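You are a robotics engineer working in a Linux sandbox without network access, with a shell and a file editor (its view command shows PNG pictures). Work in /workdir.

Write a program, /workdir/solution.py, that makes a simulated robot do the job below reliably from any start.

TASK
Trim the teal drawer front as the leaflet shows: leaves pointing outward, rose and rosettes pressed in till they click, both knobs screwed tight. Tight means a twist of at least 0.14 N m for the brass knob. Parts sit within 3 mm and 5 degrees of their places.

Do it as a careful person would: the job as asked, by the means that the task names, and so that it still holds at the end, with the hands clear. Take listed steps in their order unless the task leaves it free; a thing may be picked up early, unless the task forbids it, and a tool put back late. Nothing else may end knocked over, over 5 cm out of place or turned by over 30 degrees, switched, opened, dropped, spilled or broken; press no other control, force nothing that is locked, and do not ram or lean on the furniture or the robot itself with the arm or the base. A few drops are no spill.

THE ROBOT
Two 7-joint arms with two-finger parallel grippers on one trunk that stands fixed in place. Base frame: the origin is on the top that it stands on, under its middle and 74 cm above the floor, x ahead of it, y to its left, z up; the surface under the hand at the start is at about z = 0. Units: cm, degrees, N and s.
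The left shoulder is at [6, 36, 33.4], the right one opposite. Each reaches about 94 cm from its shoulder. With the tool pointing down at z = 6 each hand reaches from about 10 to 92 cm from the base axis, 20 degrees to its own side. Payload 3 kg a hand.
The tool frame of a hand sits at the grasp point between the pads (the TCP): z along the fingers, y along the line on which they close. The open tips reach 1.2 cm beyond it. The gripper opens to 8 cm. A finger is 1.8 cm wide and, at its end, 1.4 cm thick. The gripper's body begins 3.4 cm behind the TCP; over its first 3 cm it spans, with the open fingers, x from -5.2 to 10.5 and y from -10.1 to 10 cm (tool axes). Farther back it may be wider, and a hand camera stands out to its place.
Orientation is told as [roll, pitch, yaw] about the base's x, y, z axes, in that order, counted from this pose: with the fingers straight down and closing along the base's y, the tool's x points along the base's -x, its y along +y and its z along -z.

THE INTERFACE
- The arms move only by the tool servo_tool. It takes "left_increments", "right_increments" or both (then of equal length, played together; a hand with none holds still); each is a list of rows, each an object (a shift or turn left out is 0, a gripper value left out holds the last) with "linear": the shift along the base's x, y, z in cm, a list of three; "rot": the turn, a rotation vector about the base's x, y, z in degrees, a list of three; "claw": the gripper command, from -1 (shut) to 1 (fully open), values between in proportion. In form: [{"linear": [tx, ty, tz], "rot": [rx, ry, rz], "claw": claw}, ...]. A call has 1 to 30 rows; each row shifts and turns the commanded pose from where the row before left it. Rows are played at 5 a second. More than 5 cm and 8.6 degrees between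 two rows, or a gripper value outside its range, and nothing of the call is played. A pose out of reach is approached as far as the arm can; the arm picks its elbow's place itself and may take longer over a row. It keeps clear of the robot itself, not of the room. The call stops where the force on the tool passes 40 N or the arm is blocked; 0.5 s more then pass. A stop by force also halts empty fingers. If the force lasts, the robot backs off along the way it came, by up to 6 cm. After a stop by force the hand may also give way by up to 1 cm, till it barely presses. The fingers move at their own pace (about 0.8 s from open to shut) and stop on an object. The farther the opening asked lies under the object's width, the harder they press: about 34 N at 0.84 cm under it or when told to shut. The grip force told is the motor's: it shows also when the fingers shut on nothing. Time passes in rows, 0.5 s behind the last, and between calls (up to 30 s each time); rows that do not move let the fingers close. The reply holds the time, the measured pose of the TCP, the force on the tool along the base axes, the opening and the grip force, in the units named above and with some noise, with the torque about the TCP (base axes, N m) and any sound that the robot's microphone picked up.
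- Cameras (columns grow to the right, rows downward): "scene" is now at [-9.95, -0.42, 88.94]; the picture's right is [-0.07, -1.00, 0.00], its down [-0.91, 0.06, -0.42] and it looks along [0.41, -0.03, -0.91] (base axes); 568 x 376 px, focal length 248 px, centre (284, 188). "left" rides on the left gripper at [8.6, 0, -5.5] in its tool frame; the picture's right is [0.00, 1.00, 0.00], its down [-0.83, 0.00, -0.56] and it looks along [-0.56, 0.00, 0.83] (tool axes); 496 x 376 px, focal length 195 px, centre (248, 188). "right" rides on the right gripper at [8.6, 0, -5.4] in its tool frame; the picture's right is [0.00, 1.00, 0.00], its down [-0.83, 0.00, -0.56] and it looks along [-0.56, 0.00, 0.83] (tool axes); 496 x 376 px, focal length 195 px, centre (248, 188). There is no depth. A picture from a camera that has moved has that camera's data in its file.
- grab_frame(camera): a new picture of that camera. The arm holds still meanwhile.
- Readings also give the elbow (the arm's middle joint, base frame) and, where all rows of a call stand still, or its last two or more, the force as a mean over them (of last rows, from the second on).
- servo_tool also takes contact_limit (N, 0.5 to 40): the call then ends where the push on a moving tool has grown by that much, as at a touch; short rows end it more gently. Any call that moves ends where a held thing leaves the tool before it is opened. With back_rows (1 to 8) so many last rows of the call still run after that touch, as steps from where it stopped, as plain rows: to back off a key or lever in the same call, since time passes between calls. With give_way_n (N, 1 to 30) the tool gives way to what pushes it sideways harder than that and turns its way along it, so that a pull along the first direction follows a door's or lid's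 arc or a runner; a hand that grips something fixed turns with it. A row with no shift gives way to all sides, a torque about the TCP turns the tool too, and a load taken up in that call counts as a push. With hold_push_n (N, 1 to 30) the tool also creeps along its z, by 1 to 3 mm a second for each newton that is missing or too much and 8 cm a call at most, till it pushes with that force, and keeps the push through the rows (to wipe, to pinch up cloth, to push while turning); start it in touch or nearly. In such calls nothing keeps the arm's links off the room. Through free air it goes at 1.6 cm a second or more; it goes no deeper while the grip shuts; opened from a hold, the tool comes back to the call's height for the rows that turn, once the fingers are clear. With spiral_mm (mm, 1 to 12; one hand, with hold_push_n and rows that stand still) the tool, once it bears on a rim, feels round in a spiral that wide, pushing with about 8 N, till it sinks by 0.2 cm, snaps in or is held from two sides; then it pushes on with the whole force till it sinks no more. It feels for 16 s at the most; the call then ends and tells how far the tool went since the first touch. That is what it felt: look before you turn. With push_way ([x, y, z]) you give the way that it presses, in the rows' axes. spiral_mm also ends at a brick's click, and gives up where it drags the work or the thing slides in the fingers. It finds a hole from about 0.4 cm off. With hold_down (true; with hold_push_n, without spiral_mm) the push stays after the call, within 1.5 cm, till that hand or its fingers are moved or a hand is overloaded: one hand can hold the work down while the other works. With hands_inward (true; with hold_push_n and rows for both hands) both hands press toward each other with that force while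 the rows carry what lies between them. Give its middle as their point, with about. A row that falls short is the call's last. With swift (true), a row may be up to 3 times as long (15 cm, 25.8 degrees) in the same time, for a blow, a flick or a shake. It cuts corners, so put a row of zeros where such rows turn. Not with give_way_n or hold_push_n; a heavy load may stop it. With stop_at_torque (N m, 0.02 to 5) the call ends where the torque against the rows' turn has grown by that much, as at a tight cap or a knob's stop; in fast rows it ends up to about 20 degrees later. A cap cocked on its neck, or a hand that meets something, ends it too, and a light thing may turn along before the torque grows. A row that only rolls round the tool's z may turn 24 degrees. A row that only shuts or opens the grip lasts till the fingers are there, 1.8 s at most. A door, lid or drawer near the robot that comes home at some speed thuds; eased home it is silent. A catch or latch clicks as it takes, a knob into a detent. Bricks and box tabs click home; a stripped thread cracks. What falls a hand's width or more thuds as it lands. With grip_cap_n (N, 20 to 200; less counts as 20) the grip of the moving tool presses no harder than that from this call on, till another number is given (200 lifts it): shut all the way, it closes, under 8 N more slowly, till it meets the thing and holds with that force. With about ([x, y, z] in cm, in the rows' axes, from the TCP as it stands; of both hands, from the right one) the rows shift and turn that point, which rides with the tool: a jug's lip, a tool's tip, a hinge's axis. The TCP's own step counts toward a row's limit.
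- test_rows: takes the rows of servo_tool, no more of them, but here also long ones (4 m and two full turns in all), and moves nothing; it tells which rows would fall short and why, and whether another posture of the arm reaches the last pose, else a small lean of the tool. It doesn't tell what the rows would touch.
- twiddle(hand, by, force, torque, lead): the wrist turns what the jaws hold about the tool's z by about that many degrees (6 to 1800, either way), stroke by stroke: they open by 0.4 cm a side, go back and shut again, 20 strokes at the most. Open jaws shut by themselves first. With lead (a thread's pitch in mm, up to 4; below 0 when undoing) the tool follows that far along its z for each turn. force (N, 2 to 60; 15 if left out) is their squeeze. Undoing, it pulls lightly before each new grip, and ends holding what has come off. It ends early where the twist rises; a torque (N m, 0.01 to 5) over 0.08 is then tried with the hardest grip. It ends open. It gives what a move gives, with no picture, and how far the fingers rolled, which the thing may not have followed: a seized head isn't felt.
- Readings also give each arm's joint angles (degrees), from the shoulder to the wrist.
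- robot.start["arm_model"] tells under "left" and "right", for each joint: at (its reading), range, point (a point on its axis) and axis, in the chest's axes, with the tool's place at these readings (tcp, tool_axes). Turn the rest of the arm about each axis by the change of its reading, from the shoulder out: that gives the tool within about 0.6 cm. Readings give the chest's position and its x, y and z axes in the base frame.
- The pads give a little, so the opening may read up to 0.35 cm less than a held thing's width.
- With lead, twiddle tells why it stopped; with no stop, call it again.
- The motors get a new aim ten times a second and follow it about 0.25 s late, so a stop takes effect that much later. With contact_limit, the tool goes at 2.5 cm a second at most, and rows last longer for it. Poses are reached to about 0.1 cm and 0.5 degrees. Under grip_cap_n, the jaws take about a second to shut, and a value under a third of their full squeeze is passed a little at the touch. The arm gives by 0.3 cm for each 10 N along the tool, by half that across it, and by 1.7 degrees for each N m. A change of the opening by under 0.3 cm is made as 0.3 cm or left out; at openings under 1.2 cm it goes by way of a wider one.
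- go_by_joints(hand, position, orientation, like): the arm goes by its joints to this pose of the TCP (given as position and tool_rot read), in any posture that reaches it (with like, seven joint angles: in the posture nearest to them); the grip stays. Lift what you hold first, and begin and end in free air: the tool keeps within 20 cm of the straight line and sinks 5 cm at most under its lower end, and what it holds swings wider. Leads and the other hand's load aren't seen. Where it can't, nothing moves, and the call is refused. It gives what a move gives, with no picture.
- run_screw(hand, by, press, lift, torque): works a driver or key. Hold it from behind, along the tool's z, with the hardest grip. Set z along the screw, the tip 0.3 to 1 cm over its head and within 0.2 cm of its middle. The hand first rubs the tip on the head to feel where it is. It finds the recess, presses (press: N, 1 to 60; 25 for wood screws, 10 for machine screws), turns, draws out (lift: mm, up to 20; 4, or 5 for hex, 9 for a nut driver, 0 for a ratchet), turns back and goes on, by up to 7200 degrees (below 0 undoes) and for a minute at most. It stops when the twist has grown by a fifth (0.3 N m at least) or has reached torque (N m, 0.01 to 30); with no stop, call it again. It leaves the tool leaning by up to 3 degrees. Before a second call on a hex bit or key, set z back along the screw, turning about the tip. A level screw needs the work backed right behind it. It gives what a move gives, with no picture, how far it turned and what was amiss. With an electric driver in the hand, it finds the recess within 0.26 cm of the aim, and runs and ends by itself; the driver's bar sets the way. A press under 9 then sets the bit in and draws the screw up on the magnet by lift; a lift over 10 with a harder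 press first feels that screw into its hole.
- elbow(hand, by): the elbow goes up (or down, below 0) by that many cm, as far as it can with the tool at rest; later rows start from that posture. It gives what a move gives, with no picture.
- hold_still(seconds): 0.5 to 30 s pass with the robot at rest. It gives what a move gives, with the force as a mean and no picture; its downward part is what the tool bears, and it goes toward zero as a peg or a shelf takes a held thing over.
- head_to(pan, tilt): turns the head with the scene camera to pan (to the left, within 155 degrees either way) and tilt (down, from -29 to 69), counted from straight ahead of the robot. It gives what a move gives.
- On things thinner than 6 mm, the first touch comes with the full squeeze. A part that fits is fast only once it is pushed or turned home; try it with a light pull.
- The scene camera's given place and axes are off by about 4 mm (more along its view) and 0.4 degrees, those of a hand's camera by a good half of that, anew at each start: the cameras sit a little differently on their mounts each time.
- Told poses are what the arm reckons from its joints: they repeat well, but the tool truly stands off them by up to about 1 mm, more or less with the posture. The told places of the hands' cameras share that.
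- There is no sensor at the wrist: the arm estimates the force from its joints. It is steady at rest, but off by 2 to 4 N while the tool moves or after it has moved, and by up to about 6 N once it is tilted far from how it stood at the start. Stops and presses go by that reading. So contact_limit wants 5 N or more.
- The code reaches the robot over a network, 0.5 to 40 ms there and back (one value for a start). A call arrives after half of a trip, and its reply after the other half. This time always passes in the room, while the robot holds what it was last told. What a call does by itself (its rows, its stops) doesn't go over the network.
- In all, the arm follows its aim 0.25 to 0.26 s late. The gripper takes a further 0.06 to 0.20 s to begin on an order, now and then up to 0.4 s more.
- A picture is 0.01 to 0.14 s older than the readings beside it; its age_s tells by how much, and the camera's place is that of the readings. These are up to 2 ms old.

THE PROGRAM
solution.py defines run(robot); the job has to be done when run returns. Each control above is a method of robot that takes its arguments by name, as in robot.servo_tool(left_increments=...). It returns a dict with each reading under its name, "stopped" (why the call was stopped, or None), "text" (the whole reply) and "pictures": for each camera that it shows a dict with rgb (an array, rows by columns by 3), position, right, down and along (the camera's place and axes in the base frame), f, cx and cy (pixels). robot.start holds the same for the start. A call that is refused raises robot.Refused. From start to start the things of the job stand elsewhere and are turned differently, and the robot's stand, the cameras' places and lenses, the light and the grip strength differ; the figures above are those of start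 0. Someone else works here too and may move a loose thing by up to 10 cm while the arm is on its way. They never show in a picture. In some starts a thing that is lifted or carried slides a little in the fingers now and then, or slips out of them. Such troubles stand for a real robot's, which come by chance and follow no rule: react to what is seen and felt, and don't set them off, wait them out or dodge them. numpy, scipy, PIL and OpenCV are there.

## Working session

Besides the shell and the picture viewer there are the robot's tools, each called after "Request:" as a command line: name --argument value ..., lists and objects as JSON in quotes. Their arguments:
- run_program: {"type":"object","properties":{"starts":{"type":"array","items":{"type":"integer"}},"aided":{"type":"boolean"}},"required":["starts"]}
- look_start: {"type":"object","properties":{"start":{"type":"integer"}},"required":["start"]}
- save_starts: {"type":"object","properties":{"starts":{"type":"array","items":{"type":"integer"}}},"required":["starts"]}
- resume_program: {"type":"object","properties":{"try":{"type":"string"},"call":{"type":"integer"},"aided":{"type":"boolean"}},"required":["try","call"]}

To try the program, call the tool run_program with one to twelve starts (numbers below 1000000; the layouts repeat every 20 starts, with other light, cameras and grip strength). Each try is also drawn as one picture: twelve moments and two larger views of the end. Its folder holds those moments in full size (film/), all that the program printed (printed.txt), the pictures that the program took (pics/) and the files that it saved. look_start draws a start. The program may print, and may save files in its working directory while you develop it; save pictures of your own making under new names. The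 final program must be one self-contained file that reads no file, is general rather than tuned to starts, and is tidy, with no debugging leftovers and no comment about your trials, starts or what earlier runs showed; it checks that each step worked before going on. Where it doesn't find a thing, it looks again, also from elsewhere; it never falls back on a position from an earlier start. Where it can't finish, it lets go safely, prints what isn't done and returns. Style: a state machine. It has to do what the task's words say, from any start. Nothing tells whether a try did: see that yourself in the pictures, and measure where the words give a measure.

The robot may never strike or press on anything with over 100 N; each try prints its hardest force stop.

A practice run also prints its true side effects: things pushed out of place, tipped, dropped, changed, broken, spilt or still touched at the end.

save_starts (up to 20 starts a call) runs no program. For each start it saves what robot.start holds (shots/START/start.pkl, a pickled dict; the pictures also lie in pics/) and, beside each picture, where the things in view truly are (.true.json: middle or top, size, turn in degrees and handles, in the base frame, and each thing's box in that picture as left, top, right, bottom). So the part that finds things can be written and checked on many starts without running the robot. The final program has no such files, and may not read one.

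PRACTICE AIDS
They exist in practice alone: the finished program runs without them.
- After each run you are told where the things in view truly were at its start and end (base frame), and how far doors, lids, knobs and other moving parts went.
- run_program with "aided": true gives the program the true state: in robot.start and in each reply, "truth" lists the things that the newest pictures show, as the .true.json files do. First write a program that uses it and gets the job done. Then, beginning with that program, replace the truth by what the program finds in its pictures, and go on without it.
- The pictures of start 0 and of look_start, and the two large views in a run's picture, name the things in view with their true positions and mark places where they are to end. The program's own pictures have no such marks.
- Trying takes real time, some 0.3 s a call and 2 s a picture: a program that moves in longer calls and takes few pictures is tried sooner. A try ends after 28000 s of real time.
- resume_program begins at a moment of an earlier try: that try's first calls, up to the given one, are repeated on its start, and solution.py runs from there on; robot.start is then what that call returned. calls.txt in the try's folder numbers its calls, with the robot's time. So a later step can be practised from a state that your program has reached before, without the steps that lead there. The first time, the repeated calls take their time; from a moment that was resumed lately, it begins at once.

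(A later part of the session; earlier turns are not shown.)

```bash
cd /workdir; cat src/d_arm.py src/d2_plan.py
```

```text
# ---------------------------------------------------------------- moving

WORST_STRAIN = 12


class Link:
    """The robot, with its newest readings."""

    def __init__(self, robot):
        self.robot = robot
        self.reading = robot.start
        self.snaps = 0

    def call(self, control, **arguments):
        reply = getattr(self.robot, control)(**arguments)
        if 'left_position' in reply:
            self.reading = reply
        self.snaps += 'snap' in reply['text'].partition('heard')[2].split('\n')[0]
        return reply

    def picture(self, camera):
        return self.call('grab_frame', camera=camera)['pictures'][camera]


class Arm:
    """One arm with its gripper and hand camera."""

    LIFTS = ((0, 0), (0, -8), (-8, -8), (0, -16), (-8, -16), (-8, -28))

    def __init__(self, link, side, bench):
        self.link, self.side, self.bench = link, side, bench
        self.sign = 1 if side == 'left' else -1
        start = link.robot.start
        self.chain = Chain(start['arm_model'][side], np.array(start['chest position']), bench)
        self.camera = self.pose.inverse() @ camera_pose(start['pictures'][side])
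        self.rest = Pose(np.array([34.0, 42 * self.sign, 52]), TOOL_DOWN)
        self.rest_posture = self.chain.stations(self.rest, self.rest)[0][1]
        self.mount, self.bias = np.zeros(6), np.zeros(3)
        self.load, self.gripped = np.empty((0, 3)), 0.0
        self.aim = self.rest

    def read(self, name):
        return np.array(self.link.reading[f'{self.side}_{name}'], float)

    @property
    def pose(self):
        turn = Rot.from_euler('xyz', self.read('tool_rot'), degrees=True)
        return Pose(self.read('position'), turn.as_matrix() @ TOOL_DOWN)

    @property
    def posture(self):
        return self.read('joint angles')

    def near(self, goal, distance, angle):
        return np.linalg.norm(goal.p - self.pose.p) < distance and np.linalg.norm(self.pose.turn_to(goal)) < angle

    def look(self):
        return View(self.link.picture(self.side), self.mount, self.bias)

    def facing(self, spot, turn, distance):
        """The tool pose with this turn whose camera has a spot, that far away, in the clear part of its picture."""
        return Pose(spot - turn @ self.camera(distance * unit(np.array([0, -0.3, 1]))), turn)

    def order(self, control, may_stop=False, **arguments):
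        """Makes a call that moves the arm, and returns its reply."""
        reply = self.link.call(control, **arguments)
        if len(self.load) and (self.read('finger_gap') < self.gripped - 0.6 or 'left the tool' in (reply['stopped'] or '')):
            self.load = self.load[:0]
            raise Trouble(f'the part slipped out of the {self.side} hand')
        if reply['stopped'] and not may_stop:
            raise Trouble(f"the {self.side} arm was stopped: {reply['stopped']}")
        return reply

    def servo(self, rows, **options):
        for first in range(0, len(rows), 30):
            reply = self.order('servo_tool', **{f'{self.side}_increments': rows[first:first + 30]}, **options)
            if reply['stopped']:
                break
        return reply

    def move(self, goal, stride=1.0, share=1.0, **options):
        """Straight toward goal, by stride cm a row."""
        shift, turn = share * (goal.p - self.pose.p), share * self.pose.turn_to(goal)
        count = int(max(np.linalg.norm(shift) / stride, np.linalg.norm(turn) / 6)) + 1
        return self.servo([{'linear': floats(shift / count), 'rot': floats(turn / count)}] * count, **options)

    def settle(self, goal, stride=1.0):
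        """Straight to goal through free air, and then corrected for what the arm leaves over."""
        self.move(goal, stride)
        for _ in range(2):
            if not self.near(goal, 0.07, 0.45):
                self.move(goal, share=0.5)
        if not self.near(goal, 0.4, 2):
            raise Trouble(f'the {self.side} arm falls short of {np.round(goal.p)}')

    def touch(self, goal, stride=0.1, force=6):
        """Slowly toward goal; tells whether something stopped the tool."""
        return bool(self.move(goal, stride, contact_limit=force, may_stop=True)['stopped'])

    def press(self, force):
        """Pushes down on what the tool touches, till that pushes back with this force."""
        self.touch(self.pose.raised(-2), 0.1, force)

    def spiral(self, millimetres):
        """Feels round for a hole under the held part's pin."""
        self.servo([{}] * 3, hold_push_n=10, push_way=[0, 0, -1], spiral_mm=millimetres, may_stop=True)

    def jaws(self, opening):
        """Sets the gripper's opening, and returns the one that it reaches."""
        if opening:
            self.load = self.load[:0]
        self.servo([{'claw': float(np.clip(opening / 4 - 1, -1, 1))}], may_stop=True)
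        return float(self.read('finger_gap'))

    def withdraw(self, opening):
        """Lets go, and backs out till the hand is above the parts."""
        out = UP if self.pose.R[2, 2] < -0.6 else -self.pose.R[:, 2]
        self.jaws(opening)
        if self.touch(self.pose.shifted(2 * out), 0.5, 15):
            raise Trouble(f'the {self.side} hand does not come free')
        self.move(self.pose.shifted(out * max(3, self.bench.above(self.pose, self.load).p[2] - self.pose.p[2])))

    def hazard(self, way):
        """By how much a joint path comes nearer than its ends to the things on the bench or to the robot itself."""
        path = np.vstack([np.linspace(a, b, int(np.abs(b - a).max() / 8) + 2) for a, b in zip(way, way[1:])])
        corners = np.array([self.chain.forward(q)[0](np.vstack([HAND_CORNERS, self.load])) for q in path])
        margins = (corners[..., 2].min(1) - self.bench.ceiling,
                   self.bench.gap(corners).min(1) - 3,
                   np.array([self.chain.clearance(q) for q in path]) - 2)
        return sum(max(0, min(0, m[0], m[-1]) - 0.3 - m.min()) for m in margins)

    def routes(self, stations):
        """Joint paths to the given postures, straight or arched upward, the best first."""
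        here, found = self.posture, []
        for strain, there in stations:
            for rank, (shoulder, elbow) in enumerate(self.LIFTS):
                lift, lead = np.array([0, shoulder, 0, elbow, 0, 0, 0]), 0.15 * (there - here)
                way = [here, here + lift + lead, there + lift - lead, there] if rank else [here, there]
                cost = strain + 5 * self.hazard(way) + np.abs(there - here).max() / 200 + 0.1 * rank
                found.append((cost, way))
        return [way for _, way in sorted(found, key=lambda route: route[0])]

    def hop(self, there, goal=None):
        """By the joints to a posture, in halves where the tool would swing wide or the move is refused."""
        here = self.posture
        halfway, span = (here + there) / 2, np.abs(there - here).max()
        goal = goal or self.chain.forward(there)[0]
        if np.linalg.norm(self.chain.forward(halfway)[0].p - (self.pose.p + goal.p) / 2) < 8:
            angles = Rot.from_matrix(goal.R @ TOOL_DOWN).as_euler('xyz', degrees=True)
            try:
                self.order('go_by_joints', hand=self.side, position=floats(goal.p), orientation=floats(angles),
                           like=floats(there))
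                return True
            except self.link.robot.Refused:
                if span < 8:
                    return False
        return self.hop(halfway) and np.abs(self.posture - halfway).max() < 0.45 * span and self.hop(there, goal)

    def porch(self, pose):
        """The pose moved away from the other arm's column, near which joint moves are refused."""
        outward = (pose.p - self.chain.shoulder * [1, -1, 1]) * [1, 1, 0]
        return pose.shifted(unit(outward) * max(0, 29 - np.linalg.norm(outward)))

    def glide(self, hover, work, strain):
        """Straight to hover, if that way is free and ends in a posture not much worse than the best one."""
        path = self.chain.follow(self.posture, hover)
        onward = path and self.chain.follow(path[-1], work)
        if not onward or self.hazard(path) or self.chain.effort(path + onward) > strain + 3:
            return False
        self.move(hover, 2.5, may_stop=True)
        return self.near(hover, 0.5, 3) and bool(self.chain.follow(self.posture, work))

    def travel(self, hover, work):
        """Through free air above the things to hover, in a posture that leads straight on to work."""
        self.aim = work
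        stations = [station for station in self.chain.stations(hover, work) if station[0] < WORST_STRAIN]
        if not stations:
            raise Trouble(f'the {self.side} arm does not reach {np.round(work.p)}')
        if len(self.load) and self.glide(hover, work, stations[0][0]):
            return
        if not self.near(self.porch(self.pose), 1, 1):
            self.move(self.porch(self.pose), 2.5)
        ways_in = [(strain, self.chain.follow(q, self.porch(hover))) for strain, q in stations]
        goal = self.porch(hover) if all(path for _, path in ways_in) else hover
        stations = stations if goal is hover else [(strain, path[-1]) for strain, path in ways_in]
        for choice in range(3):
            way = self.routes(stations)[choice]
            if all(self.hop(q) for q in way[1:-1]) and self.hop(way[-1], goal):
                if not self.near(hover, 0.5, 3):
                    self.move(hover, 2.5)
                return
            if self.glide(hover, work, stations[0][0]):
                return
        raise Trouble(f'the {self.side} arm finds no way to {np.round(hover.p)}')

    def park(self):
        if not self.near(self.rest, 3, 10):
            self.travel(self.rest, self.rest)


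# ---------------------------------------------------------------- planning

JAW_ROOM = 1.3
SHUT = -JAW_ROOM
HAND_BODY = boxes((-1.9, 1.9, -10.1, 10.1, -7, -3.4), (-2.6, 2.6, -10.1, 10.1, -11.5, -7),
                  (-5.3, -2, -1.7, 1.7, -8.1, -4.4), (7.5, 10.6, -1.2, 1.2, -8, -5.2), (2, 8, -0.6, 0.6, -9.8, -7),
                  (-4.6, 4.6, -9.3, 4.6, -20, -11))
PAD_SPOTS = np.array([(x, 0, z) for x in (0, 0.5, -0.5) for z in (0.2, 0.55, 0.9, 1.05, 1.2)])
PAD_COSTS = 0.4 * PAD_SPOTS[:, 2] + 0.5 * np.abs(PAD_SPOTS[:, 0]) + 3 * np.maximum(PAD_SPOTS[:, 2] - 0.9, 0)
MEETING_PLACE = np.array([40.0, 0, 22])


def hand_boxes(width):
    """The room that the hand needs to close on something this wide, in the tool's frame and with margins."""
    inner, opened = width / 2 + 0.3, (width + JAW_ROOM) / 2
    finger = boxes((-1.15, 1.15, inner, opened + 1.65, -0.8, FINGERTIP + 0.14),
                   (-1.35, 1.35, inner + 0.3, opened + 3, -3.4, -0.6))
    return np.vstack([finger, np.sort(finger * [1, -1, 1], axis=1), HAND_BODY + [[-0.6], [0.6]]])


def lattice(corners):
    """Points that fill boxes, closely along the boxes' short sides."""
    return np.vstack([list(product(*[np.linspace(a, b, int((b - a) / 2) + 3) for a, b in box.T])) for box in corners])


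def ranked(options, limit=25):
    """(cost, result) of the options, cheapest first.

    An option is a generator that yields the terms of its cost, the quick ones first, and returns its result.
    """
    heap = [(0.0, 0, number, option) for number, option in enumerate(options)]
    while heap:
        cost, depth, number, option = heapq.heappop(heap)
        try:
            cost += next(option)
        except StopIteration as end:
            yield cost, end.value
        else:
            if cost < limit:
                heapq.heappush(heap, (cost, depth - 1, number, option))


@dataclass
class Hold:
    """How an arm holds a part: the tool's pose in the part's frame, and the width between the jaws."""
    arm: Arm
    grip: Pose
    width: float

    def load(self, kind):
        return self.grip.inverse()(kind.corners)

    def hover(self, kind, pose):
        return self.arm.bench.above(pose @ self.grip, self.load(kind))


@dataclass
class Plan:
    """How a part gets from its start to a berth, maybe handed over to a second hold at a meeting pose."""
    part: Part
    start: Pose
    hold: Hold
    berth: Pose = None
    second: Hold = None
    meeting: Pose = None
    to_seat: bool = False
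    in_place: bool = False
    to_open: bool = False


class Planner:
    """Chooses arms, holds and berths among the parts on the bench, and shuns the tool poses that have failed."""

    def __init__(self, arms, bench):
        self.arms, self.bench = arms, bench
        self.failures = []
        self.hands, self.known = {}, {}

    def hand(self, width):
        if width not in self.hands:
            self.hands[width] = hand_boxes(width), lattice(hand_boxes(width))
        return self.hands[width]

    def holds(self, kind, pose, arms, leans):
        """(cost, hold) for the ways in which the arms may take a part that lies so."""
        for (middle, line, width), side in product(kind.pinches(pose.R[2]), (1, -1)):
            x, y, z = pose.R @ line * side
            yaw, slope = np.degrees([np.arctan2(-x, y), np.arcsin(np.clip(z, -1, 1))])
            roll = np.clip(slope, -12, 12)
            cost = 0.05 * abs(roll) + ((slope - roll) / 5) ** 2 + 0.4 * abs(middle[0]) + 2 * (line[0] == 1 and kind is LEAF)
            for lean, arm in product(leans, arms) if abs(slope) < 26 else ():
                yield cost + 0.05 * abs(lean), Hold(arm, Pose(middle, pose.R.T @ tool_frame(yaw, lean, roll)), width)

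    def crowding(self, part, pose, hold):
        """By how much the hand comes too near the bench or the parts, for each spot of the pads on the part."""
        tool = pose @ hold.grip
        corners, filling = self.hand(hold.width)
        clutter = [other.pose(other.kind.shell) for other in self.bench.parts if other is not part]
        clutter = tool.inverse()(np.vstack(clutter + [pose(part.kind.shell)]))
        clutter = clutter[np.linalg.norm(clutter, axis=1) < 14]
        clutter = clutter[box_gaps(clutter, corners).min(0) < 1.3]
        filling = filling[self.bench.gap(tool(filling)) < 1.3]
        gaps = (box_gaps(clutter + PAD_SPOTS[:, None], corners).min((0, 2), initial=0),
                self.bench.gap(tool(filling - PAD_SPOTS[:, None])).min(1, initial=0))
        return -np.minimum(*gaps)

    def fitted(self, part, hold, *poses):
        """(cost, hold) with the best spot of the pads on the part, for a hand that has to fit at these poses."""
        costs = PAD_COSTS + 20 * np.abs(PAD_SPOTS[:, 0]) * (part.kind is KNOB)
        costs += 15 * sum(self.crowding(part, pose, hold) for pose in poses)
        return costs.min(), Hold(hold.arm, hold.grip.shifted(-hold.grip.R @ PAD_SPOTS[costs.argmin()]), hold.width)

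    def station(self, arm, hover, work):
        """(cost, posture) of the best posture at hover that leads on to work."""
        key = arm.side, *np.round(np.r_[work.p / 0.7, 20 * work.R.ravel()])
            strain, posture = next(iter(arm.chain.stations(hover, work)), (np.inf, None))
            self.known[key] = max(0, strain - 1.3) if strain < WORST_STRAIN else np.inf, posture
        failed = sum(arm is other and np.linalg.norm(work.p - tool.p) < 1.5 and np.linalg.norm(work.turn_to(tool)) < 20
                     for other, tool in self.failures)
        return self.known[key][0] + 3 * failed, self.known[key][1]

    def standing(self, kind, hold, pose):
        return self.station(hold.arm, hold.hover(kind, pose), pose @ hold.grip)

    def carrying(self, cost, part, hold, berth):
        slant = np.degrees(np.arccos(np.clip(-(berth @ hold.grip).R[2, 2], -1, 1)))
        yield cost + 0.05 * slant + max(0, slant - 50)
        cost, hold = self.fitted(part, hold, part.pose, berth)
        yield cost
        yield self.standing(part.kind, hold, berth)[0]
        cost, posture = self.standing(part.kind, hold, part.pose)
        yield cost
        path = hold.arm.chain.follow(posture, hold.hover(part.kind, berth), berth @ hold.grip)
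        yield np.clip(hold.arm.chain.effort(path) - cost - 2.5, 0, 1.5)
        return Plan(part, part.pose, hold, berth)

    def direct(self, parts, berths, arms, leans):
        """(cost, plan) for one arm to take one of the parts to one of the berths, best first."""
        return ranked(self.carrying(cost, part, hold, berth) for part in parts
                      for cost, hold in self.holds(part.kind, part.pose, arms, leans) for berth in berths)

    def clash(self, first, second):
        """By how much two hands on one part get in each other's way, also while one of them comes or goes."""
        worst = 0
        for a, b in ((first, second), (second, first)):
            for back in (0, 1.5, 3):
                gaps = box_gaps((a.grip.inverse() @ b.grip.backed(back))(self.hand(b.width)[1]), self.hand(a.width)[0])
                worst = max(worst, -gaps.min())
        return worst

    def meeting(self, first, second, roll):
        """The option of meeting with the hands side by side and the part turned by roll about the line between them."""
        a, b = first.grip.R, second.grip.R
        across = unit(a[:, 2] - b[:, 2])
        down = a[:, 2] + b[:, 2] - 0.2 * a[:, 0]
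        down = unit(down - (down @ across) * across)
        way = np.array([0, -first.arm.sign, 0])
        turn = turned([0, roll, 0]) @ np.array([way, -UP, np.cross(way, -UP)]).T @ [across, down, np.cross(across, down)]
        pose = Pose(MEETING_PLACE, turn)
        yield abs(roll) / 90
        for hold in (first, second):
            yield self.station(hold.arm, (pose @ hold.grip).backed(7), pose @ hold.grip)[0]
        return pose

    def receiving(self, first, part, cost, hold, berth):
        yield cost
        yield 20 * self.clash(first, hold)
        yield self.standing(part.kind, hold, berth)[0]
        meetings = ranked(self.meeting(first, hold, roll) for roll in (0, 30, -30, 70, -70, 120, -120, 180))
        cost, meeting = next(meetings, (np.inf, None))
        yield cost
        return Plan(part, part.pose, first, berth, hold, meeting)

    def passing(self, cost, part, hold, seconds):
        yield cost
        cost, hold = self.fitted(part, hold, part.pose)
        yield cost
        yield self.standing(part.kind, hold, part.pose)[0]
        options = (self.receiving(hold, part, *second) for second in seconds if second[1].arm is not hold.arm)
        cost, plan = next(ranked(options, 10), (np.inf, None))
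        yield cost
        return plan

    def relayed(self, part, berths, leans):
        """(cost, plan) for one arm to pick a part up as it lies, and the other to take it over and set it upright."""
        seconds = []
        for berth in berths:
            for cost, hold in self.holds(part.kind, berth, self.arms[:1], (0, 15, -15, 25, -25)):
                crowding, hold = self.fitted(part, hold, berth)
                seconds += [(cost + crowding, replace(hold, arm=arm), berth) for arm in self.arms]
        firsts = self.holds(part.kind, part.pose, self.arms, leans)
        yield from ranked(self.passing(cost, part, hold, seconds) for cost, hold in firsts)

    def fingering(self, part, way, arm, yaw):
        """The option of setting the shut fingertips on a part's top, and following it through these poses."""
        shell = part.pose(part.kind.shell)
        top = shell[np.argmax(shell[:, 2] - 0.3 * np.linalg.norm(shell - part.centre, axis=1))]
        hold = Hold(arm, part.pose.inverse() @ Pose(top + FINGERTIP * UP, tool_frame(yaw)), SHUT)
        yield 15 * max(self.crowding(part, pose, hold)[0] for pose in way)
        yield self.standing(part.kind, hold, way[0])[0]
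        yield self.standing(part.kind, hold, way[-1])[0]
        return Plan(part, part.pose, hold, way[-1])

    def dragging(self, part, shift):
        way = [part.pose.shifted(share * shift) for share in np.linspace(0, 1, 7)]
        room = np.minimum([self.bench.room(part, pose) for pose in way], [0, 0.4])
        yield 0.15 * np.linalg.norm(shift) + 10 * np.maximum(room[0] - room.min(0) - 0.1, 0).sum()
        end = way[-1].raised(-max(0, self.bench.room(part, way[-1])[0]))
        costs = [cost + self.fitted(part, hold, end)[0] for cost, hold in self.holds(part.kind, end, self.arms[:1], (0, 30, -30))]
        yield np.mean(sorted(costs)[:4]) - 1.5 if costs else 4
        options = (self.fingering(part, way, arm, yaw) for arm in self.arms for yaw in range(0, 360, 45))
        cost, plan = next(ranked(options), (np.inf, None))
        yield cost
        return plan

    def dragged(self, part):
        """(cost, plan) for pulling a part to a place with more room round it."""
        headings = [self.bench.front.yaw + turn for turn in range(0, 360, 30)] + [part.pose.yaw, part.pose.yaw + 180]
        yield from ranked(self.dragging(part, length * spin(heading)[:, 0]) for heading in headings for length in (2.5, 4.5, 7, 10))
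```

```bash
cd /workdir; cat src/e_job.py
```

```text
# ---------------------------------------------------------------- the job

KNOB_TORQUE = 0.2
TROUBLES_PER_STEP = 12
PATIENCE = 14
UPRIGHT_LEANS = (0, 8, -8, 15, -15, 25, -25)
LYING_LEANS = (0, 10, -10, 20, -20, 28, -30, -37, -44)
ENOUGH_SUPPORT = {KNOB: 0.38, LONG: 0.68, SHORT: 0.68, LEAF: 0.85, ROSE: 0.85, ROSETTE: 0.85}
CLEARINGS = ((16.5, 7, -1.8), (16.5, -7, -1.8))
HIDING_PLACES = ((-13, 0, -2), (-11, 22, -1), (-11, -22, -1), (2, 36, 0), (2, -36, 0), (17, 20, -1), (17, -20, -1))


class Job:
    """The state machine. Each state is a method that returns the next state, or None at the end."""

    def __init__(self, robot):
        self.link = Link(robot)
        self.bench = Bench()
        self.arms = [Arm(self.link, side, self.bench) for side in HANDS]
        self.planner = Planner(self.arms, self.bench)
        self.todo = [Part(kind, Pose.upright((x, y, 0), yaw)) for kind, x, y, yaw in LEAFLET]
        self.left_out, self.homes, self.reference, self.suspects = [], [], [], []
        self.plan = self.clue = None
        self.troubles = self.snaps_before = 0
        self.patience = PATIENCE
        self.lift_out = self.reviewed = False

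    def run(self):
        state = self.locate
        while state and self.troubles < 2 * TROUBLES_PER_STEP:
            try:
                state = state()
            except (Trouble, self.link.robot.Refused) as trouble:
                print(f'{state.__name__}: {trouble}')
                self.troubles += 1
                state = self.recover
        for part in self.left_out + self.todo:
            print(f'Not done: the {part.kind.name} at {floats(part.pose.p[:2])} cm from the middle of the front.')

    # ---- helpers

    def other(self, arm):
        return self.arms[arm is self.arms[0]]

    def mind(self, arm):
        """Makes this the working arm, with the other one as an obstacle where it now stands."""
        self.arm, other = arm, self.other(arm)
        arm.chain.obstacles = [MAST] + other.chain.limbs(other.posture)

    def park(self, arm):
        self.mind(arm)
        arm.park()

    def travel(self, arm, hover, work=None):
        self.park(self.other(arm))
        self.mind(arm)
        arm.travel(hover, work or hover.raised(-1))

    def plan_alone(self):
        """Lets each arm count on the other one being parked."""
        for arm in self.arms:
            arm.chain.obstacles = [MAST] + self.other(arm).chain.limbs(self.other(arm).rest_posture)

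    def track(self, view):
        """Keeps the seat of the part in work in step with the front, which has some play."""
        before = self.bench.front
        self.bench.front = track_front(view, before, self.plan.berth.p) or before
        self.plan.berth = self.bench.front @ before.inverse() @ self.plan.berth

    def overview(self):
        """The whole bench, as the head and the two parked hands see it."""
        for arm in self.arms:
            self.park(arm)
            arm.jaws(8)
        return [View(self.link.picture('scene'))] + [arm.look() for arm in self.arms]

    def look_round(self, spot):
        """Close views of a spot from all the sides that the arm best placed for it can reach."""
        self.plan_alone()
        tours = []
        for arm in self.arms:
            stops = []
            for yaw in (-135, -45, 45, 135):
                tools = (arm.facing(spot, tool_frame(yaw + off, lean), 13)
                         for lean, off in product((22, 8, -10), (0, 25, -25)))
                tools = (max(tool, self.bench.above(tool, arm.load).raised(1), key=lambda pose: pose.p[2]) for tool in tools)
                stops += islice((tool for tool in tools if self.bench.gap(tool(HAND_CORNERS)).min() > 2
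                                 and self.planner.station(arm, tool, tool.raised(-1))[0] < 4), 1)
            tours.append((sum(2 + tool.R[2, 0] for tool in stops), arm, stops))
        _, arm, stops = max(tours, key=lambda tour: tour[0])
        views = []
        for tool in stops:
            with suppress(Trouble):
                self.travel(arm, tool)
                views.append(arm.look())
        return views

    # ---- getting ready

    def locate(self):
        """Finds the front in the head camera's picture, with the arms out of the way."""
        self.plan_alone()
        for arm in self.arms:
            arm.move(arm.rest, 3)
        for pan, tilt in ((0, 65), (0, 55), (20, 65), (-20, 65)):
            self.link.call('head_to', pan=pan, tilt=tilt)
            front = find_front(View(self.link.picture('scene')))
            if front:
                self.bench.front, self.bench.loose = front, []
                self.planner.known.clear()
                return self.calibrate
        raise Trouble('the drawer front is not in view')

    def calibrate(self):
        """Learns how each hand camera sits, from the front's holes and a touch on its face."""
        for arm in self.arms:
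            pictures = []
            for place, yaw in (((4, 0, 14), 0), ((0, -2 * arm.sign, 11), -90 * arm.sign), ((-3, 0, 12), 180)):
                self.travel(arm, self.bench.front @ Pose(np.array(place, float), tool_frame(yaw)))
                pictures.append(arm.look().picture)
            _, self.bench.front = calibrate(pictures, self.bench.front)
            face = self.bench.front @ Pose(np.array([3, 0, FINGERTIP]), tool_frame(180))
            arm.jaws(2)
            arm.move(face.raised(1.2), 1.5)
            if not arm.touch(face.raised(-1.2)):
                raise Trouble('the fingers did not meet the front')
            level = arm.pose.p[2] - FINGERTIP
            arm.move(face.raised(7))
            arm.mount, self.bench.front = calibrate(pictures, self.bench.front, level)
            arm.jaws(8)
            self.survey(arm)
        return self.memorise

    def survey(self, arm):
        """Notes the parts that stand in the tray on this arm's side."""
        front = self.bench.front
        for x, y, z in ((6, 31, 15), (8, 28, 13), (5, 34, 17)):
            self.travel(arm, front @ Pose(np.array([x, y * arm.sign, z], float), tool_frame(0, -25)))
            for part in find_parts(arm.look(), front((2, 31 * arm.sign, -TRAY_DEPTH))):
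                if all(other.distance(part.pose.p)[0] > 0.3 for other in self.bench.loose):
                    self.bench.loose.append(Part(part.kind, Pose(part.pose.p, front.R)) if part.kind.round else part)
            stocked = [part for part in self.bench.loose if (front.inverse()(part.pose.p)[1] > 0) == (arm.sign > 0)]
            if len(stocked) >= sum(part.kind.round == stocked[0].kind.round for part in self.todo if stocked) > 0:
                return

    def memorise(self):
        """Keeps the parts' places in the trays, and an overview against which a stray part will stand out."""
        self.homes = list(self.bench.loose)
        views = self.overview()
        for view in views:
            view.bias = cast_tints(view, self.homes)
        for arm, view in zip(self.arms, views[1:]):
            arm.bias = view.bias
        self.reference = views
        return self.choose

    # ---- one part

    def choose(self):
        """Plans the leaflet's next step."""
        self.plan = None
        if not self.reference:
            return self.locate if self.troubles < TROUBLES_PER_STEP else self.finish
        if not self.todo:
            return self.finish if self.reviewed else self.review
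        if self.troubles >= TROUBLES_PER_STEP:
            self.left_out.append(self.todo.pop(0))
            self.troubles, self.patience = 0, PATIENCE
            return self.choose
        kind = self.todo[0].kind
        parts = [part for part in self.bench.loose if part.kind is kind]
        if len(parts) < sum(part.kind is kind for part in self.todo):
            return self.search
        self.plan_alone()
        least = np.inf
        for detour, plans, traits in self.ways(parts):
            cost, plan = next(plans, (np.inf, None)) if detour < least else (np.inf, None)
            if detour + cost < least:
                least, self.plan = detour + cost, replace(plan, **traits)
        note('COST', round(least, 1))
        if self.plan:
            return self.approach
        self.troubles += TROUBLES_PER_STEP - 1
        raise Trouble(f'no hand can take the {kind.name} to its place')

    def ways(self, parts):
        """(cost of the detour, plans, their traits) for the ways to get on with the step. A stray part comes first."""
        kind, seat = self.todo[0].kind, self.bench.front @ self.todo[0].pose
        strays = [part for part in parts if part not in self.homes]
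        turns = (0, 180) if kind in (LONG, SHORT) else range(0, 360, 60) if strays and kind.round else (0,)
        seats = [seat @ Pose.upright((0, 0, 0), turn) for turn in turns]
        arms = [arm for arm in self.arms if kind is not KNOB or arm.sign * self.todo[0].pose.p[1] < 0]
        leans = (0,) if kind is KNOB else UPRIGHT_LEANS
        vacant = [home for home in self.homes if home.kind is kind and home not in parts][-2:]
        vacant = [home.pose @ Pose.upright((0, 0, 0), turn) for home in vacant for turn in turns]
        for stray in strays:
            for berth in islice(filter(stray.sits_in, seats), not self.lift_out):
                stray.pose = berth
                yield 0, self.planner.direct([stray], [berth], arms, leans), dict(to_seat=True, in_place=True)
                return
            if stray.upright and kind is not KNOB:
                yield 0, self.planner.direct([stray], seats, arms, leans), dict(to_seat=True)
            yield 4, self.planner.direct([stray], vacant, self.arms, LYING_LEANS), {}
            yield 6, self.planner.relayed(stray, vacant, LYING_LEANS), {}
            yield self.patience, self.planner.direct([stray], list(self.clearings(stray)), self.arms, LYING_LEANS), dict(to_open=True)
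            yield self.patience + 1, self.planner.dragged(stray), dict(to_open=True)
        stock = [part for part in parts if part in self.homes]
        yield 30 * len(strays), self.planner.direct(stock, seats, arms, leans), dict(to_seat=True)

    def clearings(self, part):
        """Poses in which a part can lie as it does now, but on the open board."""
        for spot, turn in product(self.bench.front(CLEARINGS), range(0, 360, 60)):
            pose = Pose(spot, spin(turn) @ part.pose.R)
            pose = pose.raised(spot[2] - pose(part.kind.corners)[:, 2].min())
            if self.bench.room(part, pose)[0] > -0.05:
                yield pose

    def approach(self):
        """Goes above the part, and makes sure of its place."""
        plan, hold, kind = self.plan, self.plan.hold, self.plan.part.kind
        self.clue, self.snaps_before = plan.part.centre, self.link.snaps
        hold.arm.jaws(hold.width + JAW_ROOM)
        self.travel(hold.arm, hold.hover(kind, plan.start), plan.start @ hold.grip)
        if plan.part in self.homes:
            view = hold.arm.look()
            freedoms = (0, 1) if kind.round else (0, 1, 5) if kind is LEAF else (1, 5)
            pose, share = fit_outline(view, kind, plan.start, contrast(view, kind, False), freedoms, 0.6)
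            note('HOVER', (pose.p - plan.start.p).round(2), round(pose.yaw, 1), round(share, 2))
            if share < 0.35:
                raise Trouble(f'the {kind.name} is not where it was')
            plan.start = pose
        if hold.width == SHUT:
            return self.drag
        return self.inspect if plan.in_place and kind is not KNOB else self.grasp

    def drag(self):
        """Pulls a part that the fingers cannot get round into the open, by its top."""
        plan, arm = self.plan, self.arm
        tool = plan.start @ plan.hold.grip
        arm.settle(tool.raised(1))
        if arm.touch(tool.raised(-0.5)):
            arm.move(arm.pose.raised(-0.22))
            arm.touch(arm.pose.shifted(plan.berth.p - plan.start.p), 0.4, 22)
        return self.recover

    def grasp(self):
        plan, hold, kind, arm = self.plan, self.plan.hold, self.plan.part.kind, self.arm
        tool = plan.start @ hold.grip
        arm.settle(tool.raised(plan.start(kind.corners)[:, 2].max() - tool.p[2] + FINGERTIP + 0.8))
        if arm.touch(tool, 0.4, 10) and arm.pose.p[2] > tool.p[2] + 0.35:
            raise Trouble(f'the fingers met something above the {kind.name}')
        if not arm.near(tool, 0.12, 0.7):
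            arm.touch(arm.pose.toward(tool, 0.5), 0.4, 10)
        if arm.read('contact_force')[2] > 6:
            arm.move(arm.pose.raised(0.15))
        self.close_on(hold, plan.start)
        return self.fasten if plan.in_place else self.lift

    def close_on(self, hold, pose):
        """Shuts the jaws on the part, and notes how it then sits between them."""
        gap = hold.arm.jaws(0)
        if not -0.6 < gap - hold.width < 0.35:
            raise Trouble(f'the fingers missed the {self.plan.part.kind.name}')
        off = (hold.arm.pose.p - (pose @ hold.grip).p) @ hold.arm.pose.R * [1, 0, 1]
        hold.grip = hold.grip.shifted(hold.grip.R @ off)
        hold.arm.load, hold.arm.gripped = hold.load(self.plan.part.kind), gap

    def lift(self):
        """Draws the part up. The holes that it leaves in the tray tell exactly where its pins are."""
        plan, hold, kind, arm = self.plan, self.plan.hold, self.plan.part.kind, self.arm
        if arm.touch(arm.pose.raised(1.2), 0.3, 15):
            raise Trouble(f'the {kind.name} does not come up')
        hover = hold.hover(kind, plan.start)
        arm.move(hover)
        if plan.to_open:
            plan.start = plan.berth
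            return self.recover
        if plan.part not in self.homes:
            return self.hand_over if plan.second else self.carry
        if kind in (LONG, SHORT):
            arm.move(hover.shifted(2.2 * hover.R[:, 1]))
        holes = find_holes(arm.look(), plan.start.p, kind.length / 2 + 1.5, False)
        offsets = (holes[:, None] - plan.start(kind.pin_roots)).reshape(-1, 3)
        offsets = offsets[np.linalg.norm(offsets, axis=1) < 0.75]
        note('HOLES', offsets.round(2).tolist())
        if len(offsets):
            along = hold.grip.R[:, 0] * [1, 1, 0]
            hold.grip = hold.grip.shifted(-unit(along) * (offsets.mean(0) @ plan.start.R @ unit(along)))
            plan.part.pose = plan.start = plan.start.shifted(offsets.mean(0))
        return self.carry

    def hand_over(self):
        """Passes a part that was picked up askew to the other hand, which takes it the right way up."""
        plan, giver, taker = self.plan, self.plan.hold.arm, self.plan.second.arm
        given, taken = plan.meeting @ plan.hold.grip, plan.meeting @ plan.second.grip
        self.travel(giver, given, given.backed(7))
        giver.settle(given)
        taker.jaws(plan.second.width + JAW_ROOM + 0.4)
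        self.mind(taker)
        taker.travel(taken.backed(12), taken)
        taker.settle(taken.backed(3.5), 2)
        if taker.touch(taken, 0.4, 10) and not taker.near(taken, 0.4, 3):
            raise Trouble('the hands met before the part was between the fingers')
        self.close_on(plan.second, plan.meeting)
        giver.jaws(plan.hold.width + JAW_ROOM + 0.4)
        plan.start, plan.hold, plan.second = plan.berth, plan.second, None
        giver.move(given.backed(3), 0.5)
        giver.move(given.backed(12), 2)
        return self.carry

    def carry(self):
        """Brings the part above its berth, and looks at the holes there."""
        plan, hold, kind = self.plan, self.plan.hold, self.plan.part.kind
        hover = hold.hover(kind, plan.berth)
        aside = 2.2 * hover.R[:, 1] * (plan.to_seat and kind in (LONG, SHORT))
        self.travel(hold.arm, hover.shifted(aside), plan.berth @ hold.grip)
        if plan.to_seat:
            self.track(hold.arm.look())
            hold.arm.move(hold.hover(kind, plan.berth))
        return self.insert

    def insert(self):
        """Lowers the pins into their holes, and feels for the holes where they bear beside them."""
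        plan, kind, arm = self.plan, self.plan.part.kind, self.arm
        goal = plan.berth @ plan.hold.grip
        lowest = {'screw': 0.62, 'click': 0.13, 'set': 0}[kind.fixing] * plan.to_seat
        self.snaps_before = self.link.snaps
        for spiral in (4, 7):
            arm.settle(goal.raised(kind.pin_length + 0.55))
            arm.touch(goal.raised(-0.3))
            landed = arm.pose.p[2] - goal.p[2]
            note('INSERT', (arm.pose.p - goal.p).round(2))
            if landed > lowest + 0.12:
                arm.spiral(spiral)
                note('SPIRAL', (arm.pose.p - goal.p).round(2))
            height = arm.pose.p[2] - goal.p[2]
            if height < max(lowest + 0.12, kind.pin_length - 0.2, landed - 0.2):
                return self.fasten if plan.to_seat else self.release
        if plan.to_seat and kind.fixing != 'set':
            return self.fasten
        raise Trouble(f'the pins of the {kind.name} do not find their holes')

    def fasten(self):
        """Presses a rose or rosette in till it clicks, and screws a knob tight."""
        kind, arm = self.plan.part.kind, self.arm
        if kind.fixing == 'click' and self.link.snaps == self.snaps_before:
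            arm.press(24)
        if kind.fixing != 'screw':
            return self.release
        arm.load = arm.load[:0]
        for _ in range(5):
            reply = self.link.call('twiddle', hand=arm.side, by=1800, lead=1.0, torque=KNOB_TORQUE)
            if 'torque asked' in reply['text']:
                return self.release
            if 'blocked' in reply['text'] or 'hold nothing' in reply['text']:
                break
        raise Trouble('the knob does not come tight')

    def release(self):
        self.arm.withdraw(self.plan.hold.width + 1.0)
        return self.inspect

    def inspect(self):
        """Looks whether the part stands in its berth, and feels whether it is all the way down."""
        plan, kind, arm = self.plan, self.plan.part.kind, self.arm
        view = arm.look()
        if plan.to_seat:
            self.track(view)
        pose, share = fit_standing(view, kind, plan.berth, contrast(view, kind, plan.to_seat))
        off = plan.berth.inverse() @ pose
        note('CHECK', off.p.round(2), round(off.yaw, 1), round(share, 2), truth(kind, pose.p))
        if share < 0.3 or abs(off.yaw) > 5 or np.linalg.norm(off.p * [kind.round, 1, 0]) > 0.5:
            raise Trouble(f'the {kind.name} does not stand in its place')
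        proud = self.feel(plan.berth(kind.height * UP), kind.fixing == 'click' and plan.to_seat)
        note('FEEL', round(proud, 2))
        if abs(proud) > 0.25:
            raise Trouble(f'the top of the {kind.name} is {proud:.1f} cm off')
        self.bench.loose.remove(plan.part)
        if plan.to_seat:
            self.bench.seated.append(self.todo.pop(0))
            self.troubles, self.patience = 0, PATIENCE
        else:
            self.stock(Part(kind, plan.berth))
        return self.choose

    def feel(self, top, to_click):
        """Pushes the shut fingertips down on a point, and tells how far above it they bear."""
        arm = self.arm
        turn = arm.pose.R
        tool = Pose(top - turn @ [0.9 * np.clip(-7 * turn[2, 0], -1, 1), 0, FINGERTIP], turn)
        arm.jaws(0)
        arm.move(tool.raised(1.1), 1.5)
        arm.touch(tool.raised(-0.6))
        if arm.pose.p[2] > tool.p[2] + 0.15 or to_click and self.link.snaps == self.snaps_before:
            arm.press(30 if to_click else 15)
        proud = arm.pose.p[2] - tool.p[2]
        arm.move(self.bench.above(tool, arm.load).raised(1), 1.5)
        return proud

    def stock(self, part):
        """Notes a part that stands in a tray's holes."""
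        self.homes = [home for home in self.homes if np.linalg.norm(home.pose.p - part.pose.p) > 1] + [part]
        self.bench.loose.append(part)

    # ---- when something went wrong

    def recover(self):
        """Gets the hands clear, putting a held part back first. The part that was in work then counts as lost."""
        plan, self.plan = self.plan, None
        if plan:
            self.planner.failures.append((self.arm, self.arm.aim))
            self.bench.loose.remove(plan.part)
            self.clue = np.r_[plan.hold.arm.pose.p[:2], self.bench.level(plan.hold.arm.pose.p) + 1]
            self.lift_out = plan.in_place
            self.patience += 5 if plan.to_open else -2
            self.troubles += plan.to_open
        for arm in sorted(self.arms, key=lambda arm: len(arm.load)):
            self.mind(arm)
            if len(arm.load):
                if plan and self.bench.gap(arm.pose(arm.load)).min() > 2:
                    self.travel(arm, plan.hold.hover(plan.part.kind, plan.start), plan.start @ plan.hold.grip)
                arm.touch(arm.pose.raised(-arm.pose.p[2]), 0.4, 8)
            if not arm.near(arm.rest, 3, 10):
                gap = arm.read('finger_gap')
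                arm.withdraw(gap + 1.2 * (gap > 0.5 and arm.read('finger_force') > 5))
        return self.choose

    def search(self):
        """Looks over the whole bench for a missing part, and lists the places where it may be."""
        kind, front = self.todo[0].kind, self.bench.front
        views = self.overview()
        views[0].bias = self.reference[0].bias
        sights = [Evidence(view, kind, self.bench).discount(earlier) for view, earlier in zip(views, self.reference)]
        fits = fit_stray(sights, kind, self.bench, front.p, 65, ROUGH_SEARCH)
        note('FOUND', [(round(support, 2), part.centre.round(1).tolist()) for support, part in fits[:3]])
        self.suspects = []
        for spot in [part.centre for support, part in fits[:12] if support > 0.15] + [self.clue, *front(HIDING_PLACES)]:
            if spot is not None and all(np.linalg.norm(spot - other) > 6 for other in self.suspects):
                self.suspects.append(spot)
        return self.examine

    def examine(self):
        """Looks closely round the next of these places, to learn how the part lies."""
        kind, front = self.todo[0].kind, self.bench.front
        if not self.suspects:
            self.troubles += 3
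            raise Trouble(f'a {kind.name} is nowhere to be seen')
        spot = self.suspects.pop(0)
        for radius in (10, 5):
            sights = [Evidence(view, kind, self.bench) for view in self.look_round(spot)]
            fits = fit_stray(sights, kind, self.bench, spot, radius, EXACT_SEARCH) if len(sights) > 1 else []
            note('EXAMINED', len(sights), [(round(support, 2), part.pose(np.array([-.25 * (kind is LEAF), 0, (kind.height - kind.pin_length) / 2])).round(2).tolist(), round(np.degrees(np.arccos(part.pose.R[2, 2])))) for support, part in fits], truth(kind, fits[0][1].centre) if fits else '')
            if not fits or fits[0][0] < ENOUGH_SUPPORT[kind] * (0.7 if radius > 5 else 1):
                return self.examine
            support, part = fits[0]
            if support > ENOUGH_SUPPORT[kind] and np.linalg.norm(part.centre - spot) < 3.5:
                break
            spot = part.centre
        in_tray = Pose.upright((*part.pose.p[:2], front.p[2] - TRAY_DEPTH), part.pose.yaw)
        if part.sits_in(in_tray) and abs(self.bench.level(in_tray.p) - in_tray.p[2]) < 0.03:
            self.stock(Part(kind, in_tray))
        else:
            self.bench.loose.append(part)
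        return self.choose

    # ---- the end

    def review(self):
        """Looks over the trimmed front; a part that has left its place goes back on the list."""
        self.reviewed, front, arm = True, self.bench.front, self.arm
        arm.jaws(8)
        self.travel(arm, arm.facing(front.p, tool_frame(0, -22), 22))
        view = arm.look()
        for seated in list(self.bench.seated):
            pose, share = fit_standing(view, seated.kind, front @ seated.pose, contrast(view, seated.kind, True))
            note('REVIEW', seated.kind.name, round(share, 2), (pose.p - front(seated.pose.p)).round(2))
            if share < 0.2:
                self.bench.seated.remove(seated)
                self.todo.append(seated)
                self.clue = pose.p
        return self.choose

    def finish(self):
        for arm in self.arms:
            self.park(arm)


def run(robot):
    Job(robot).run()
```

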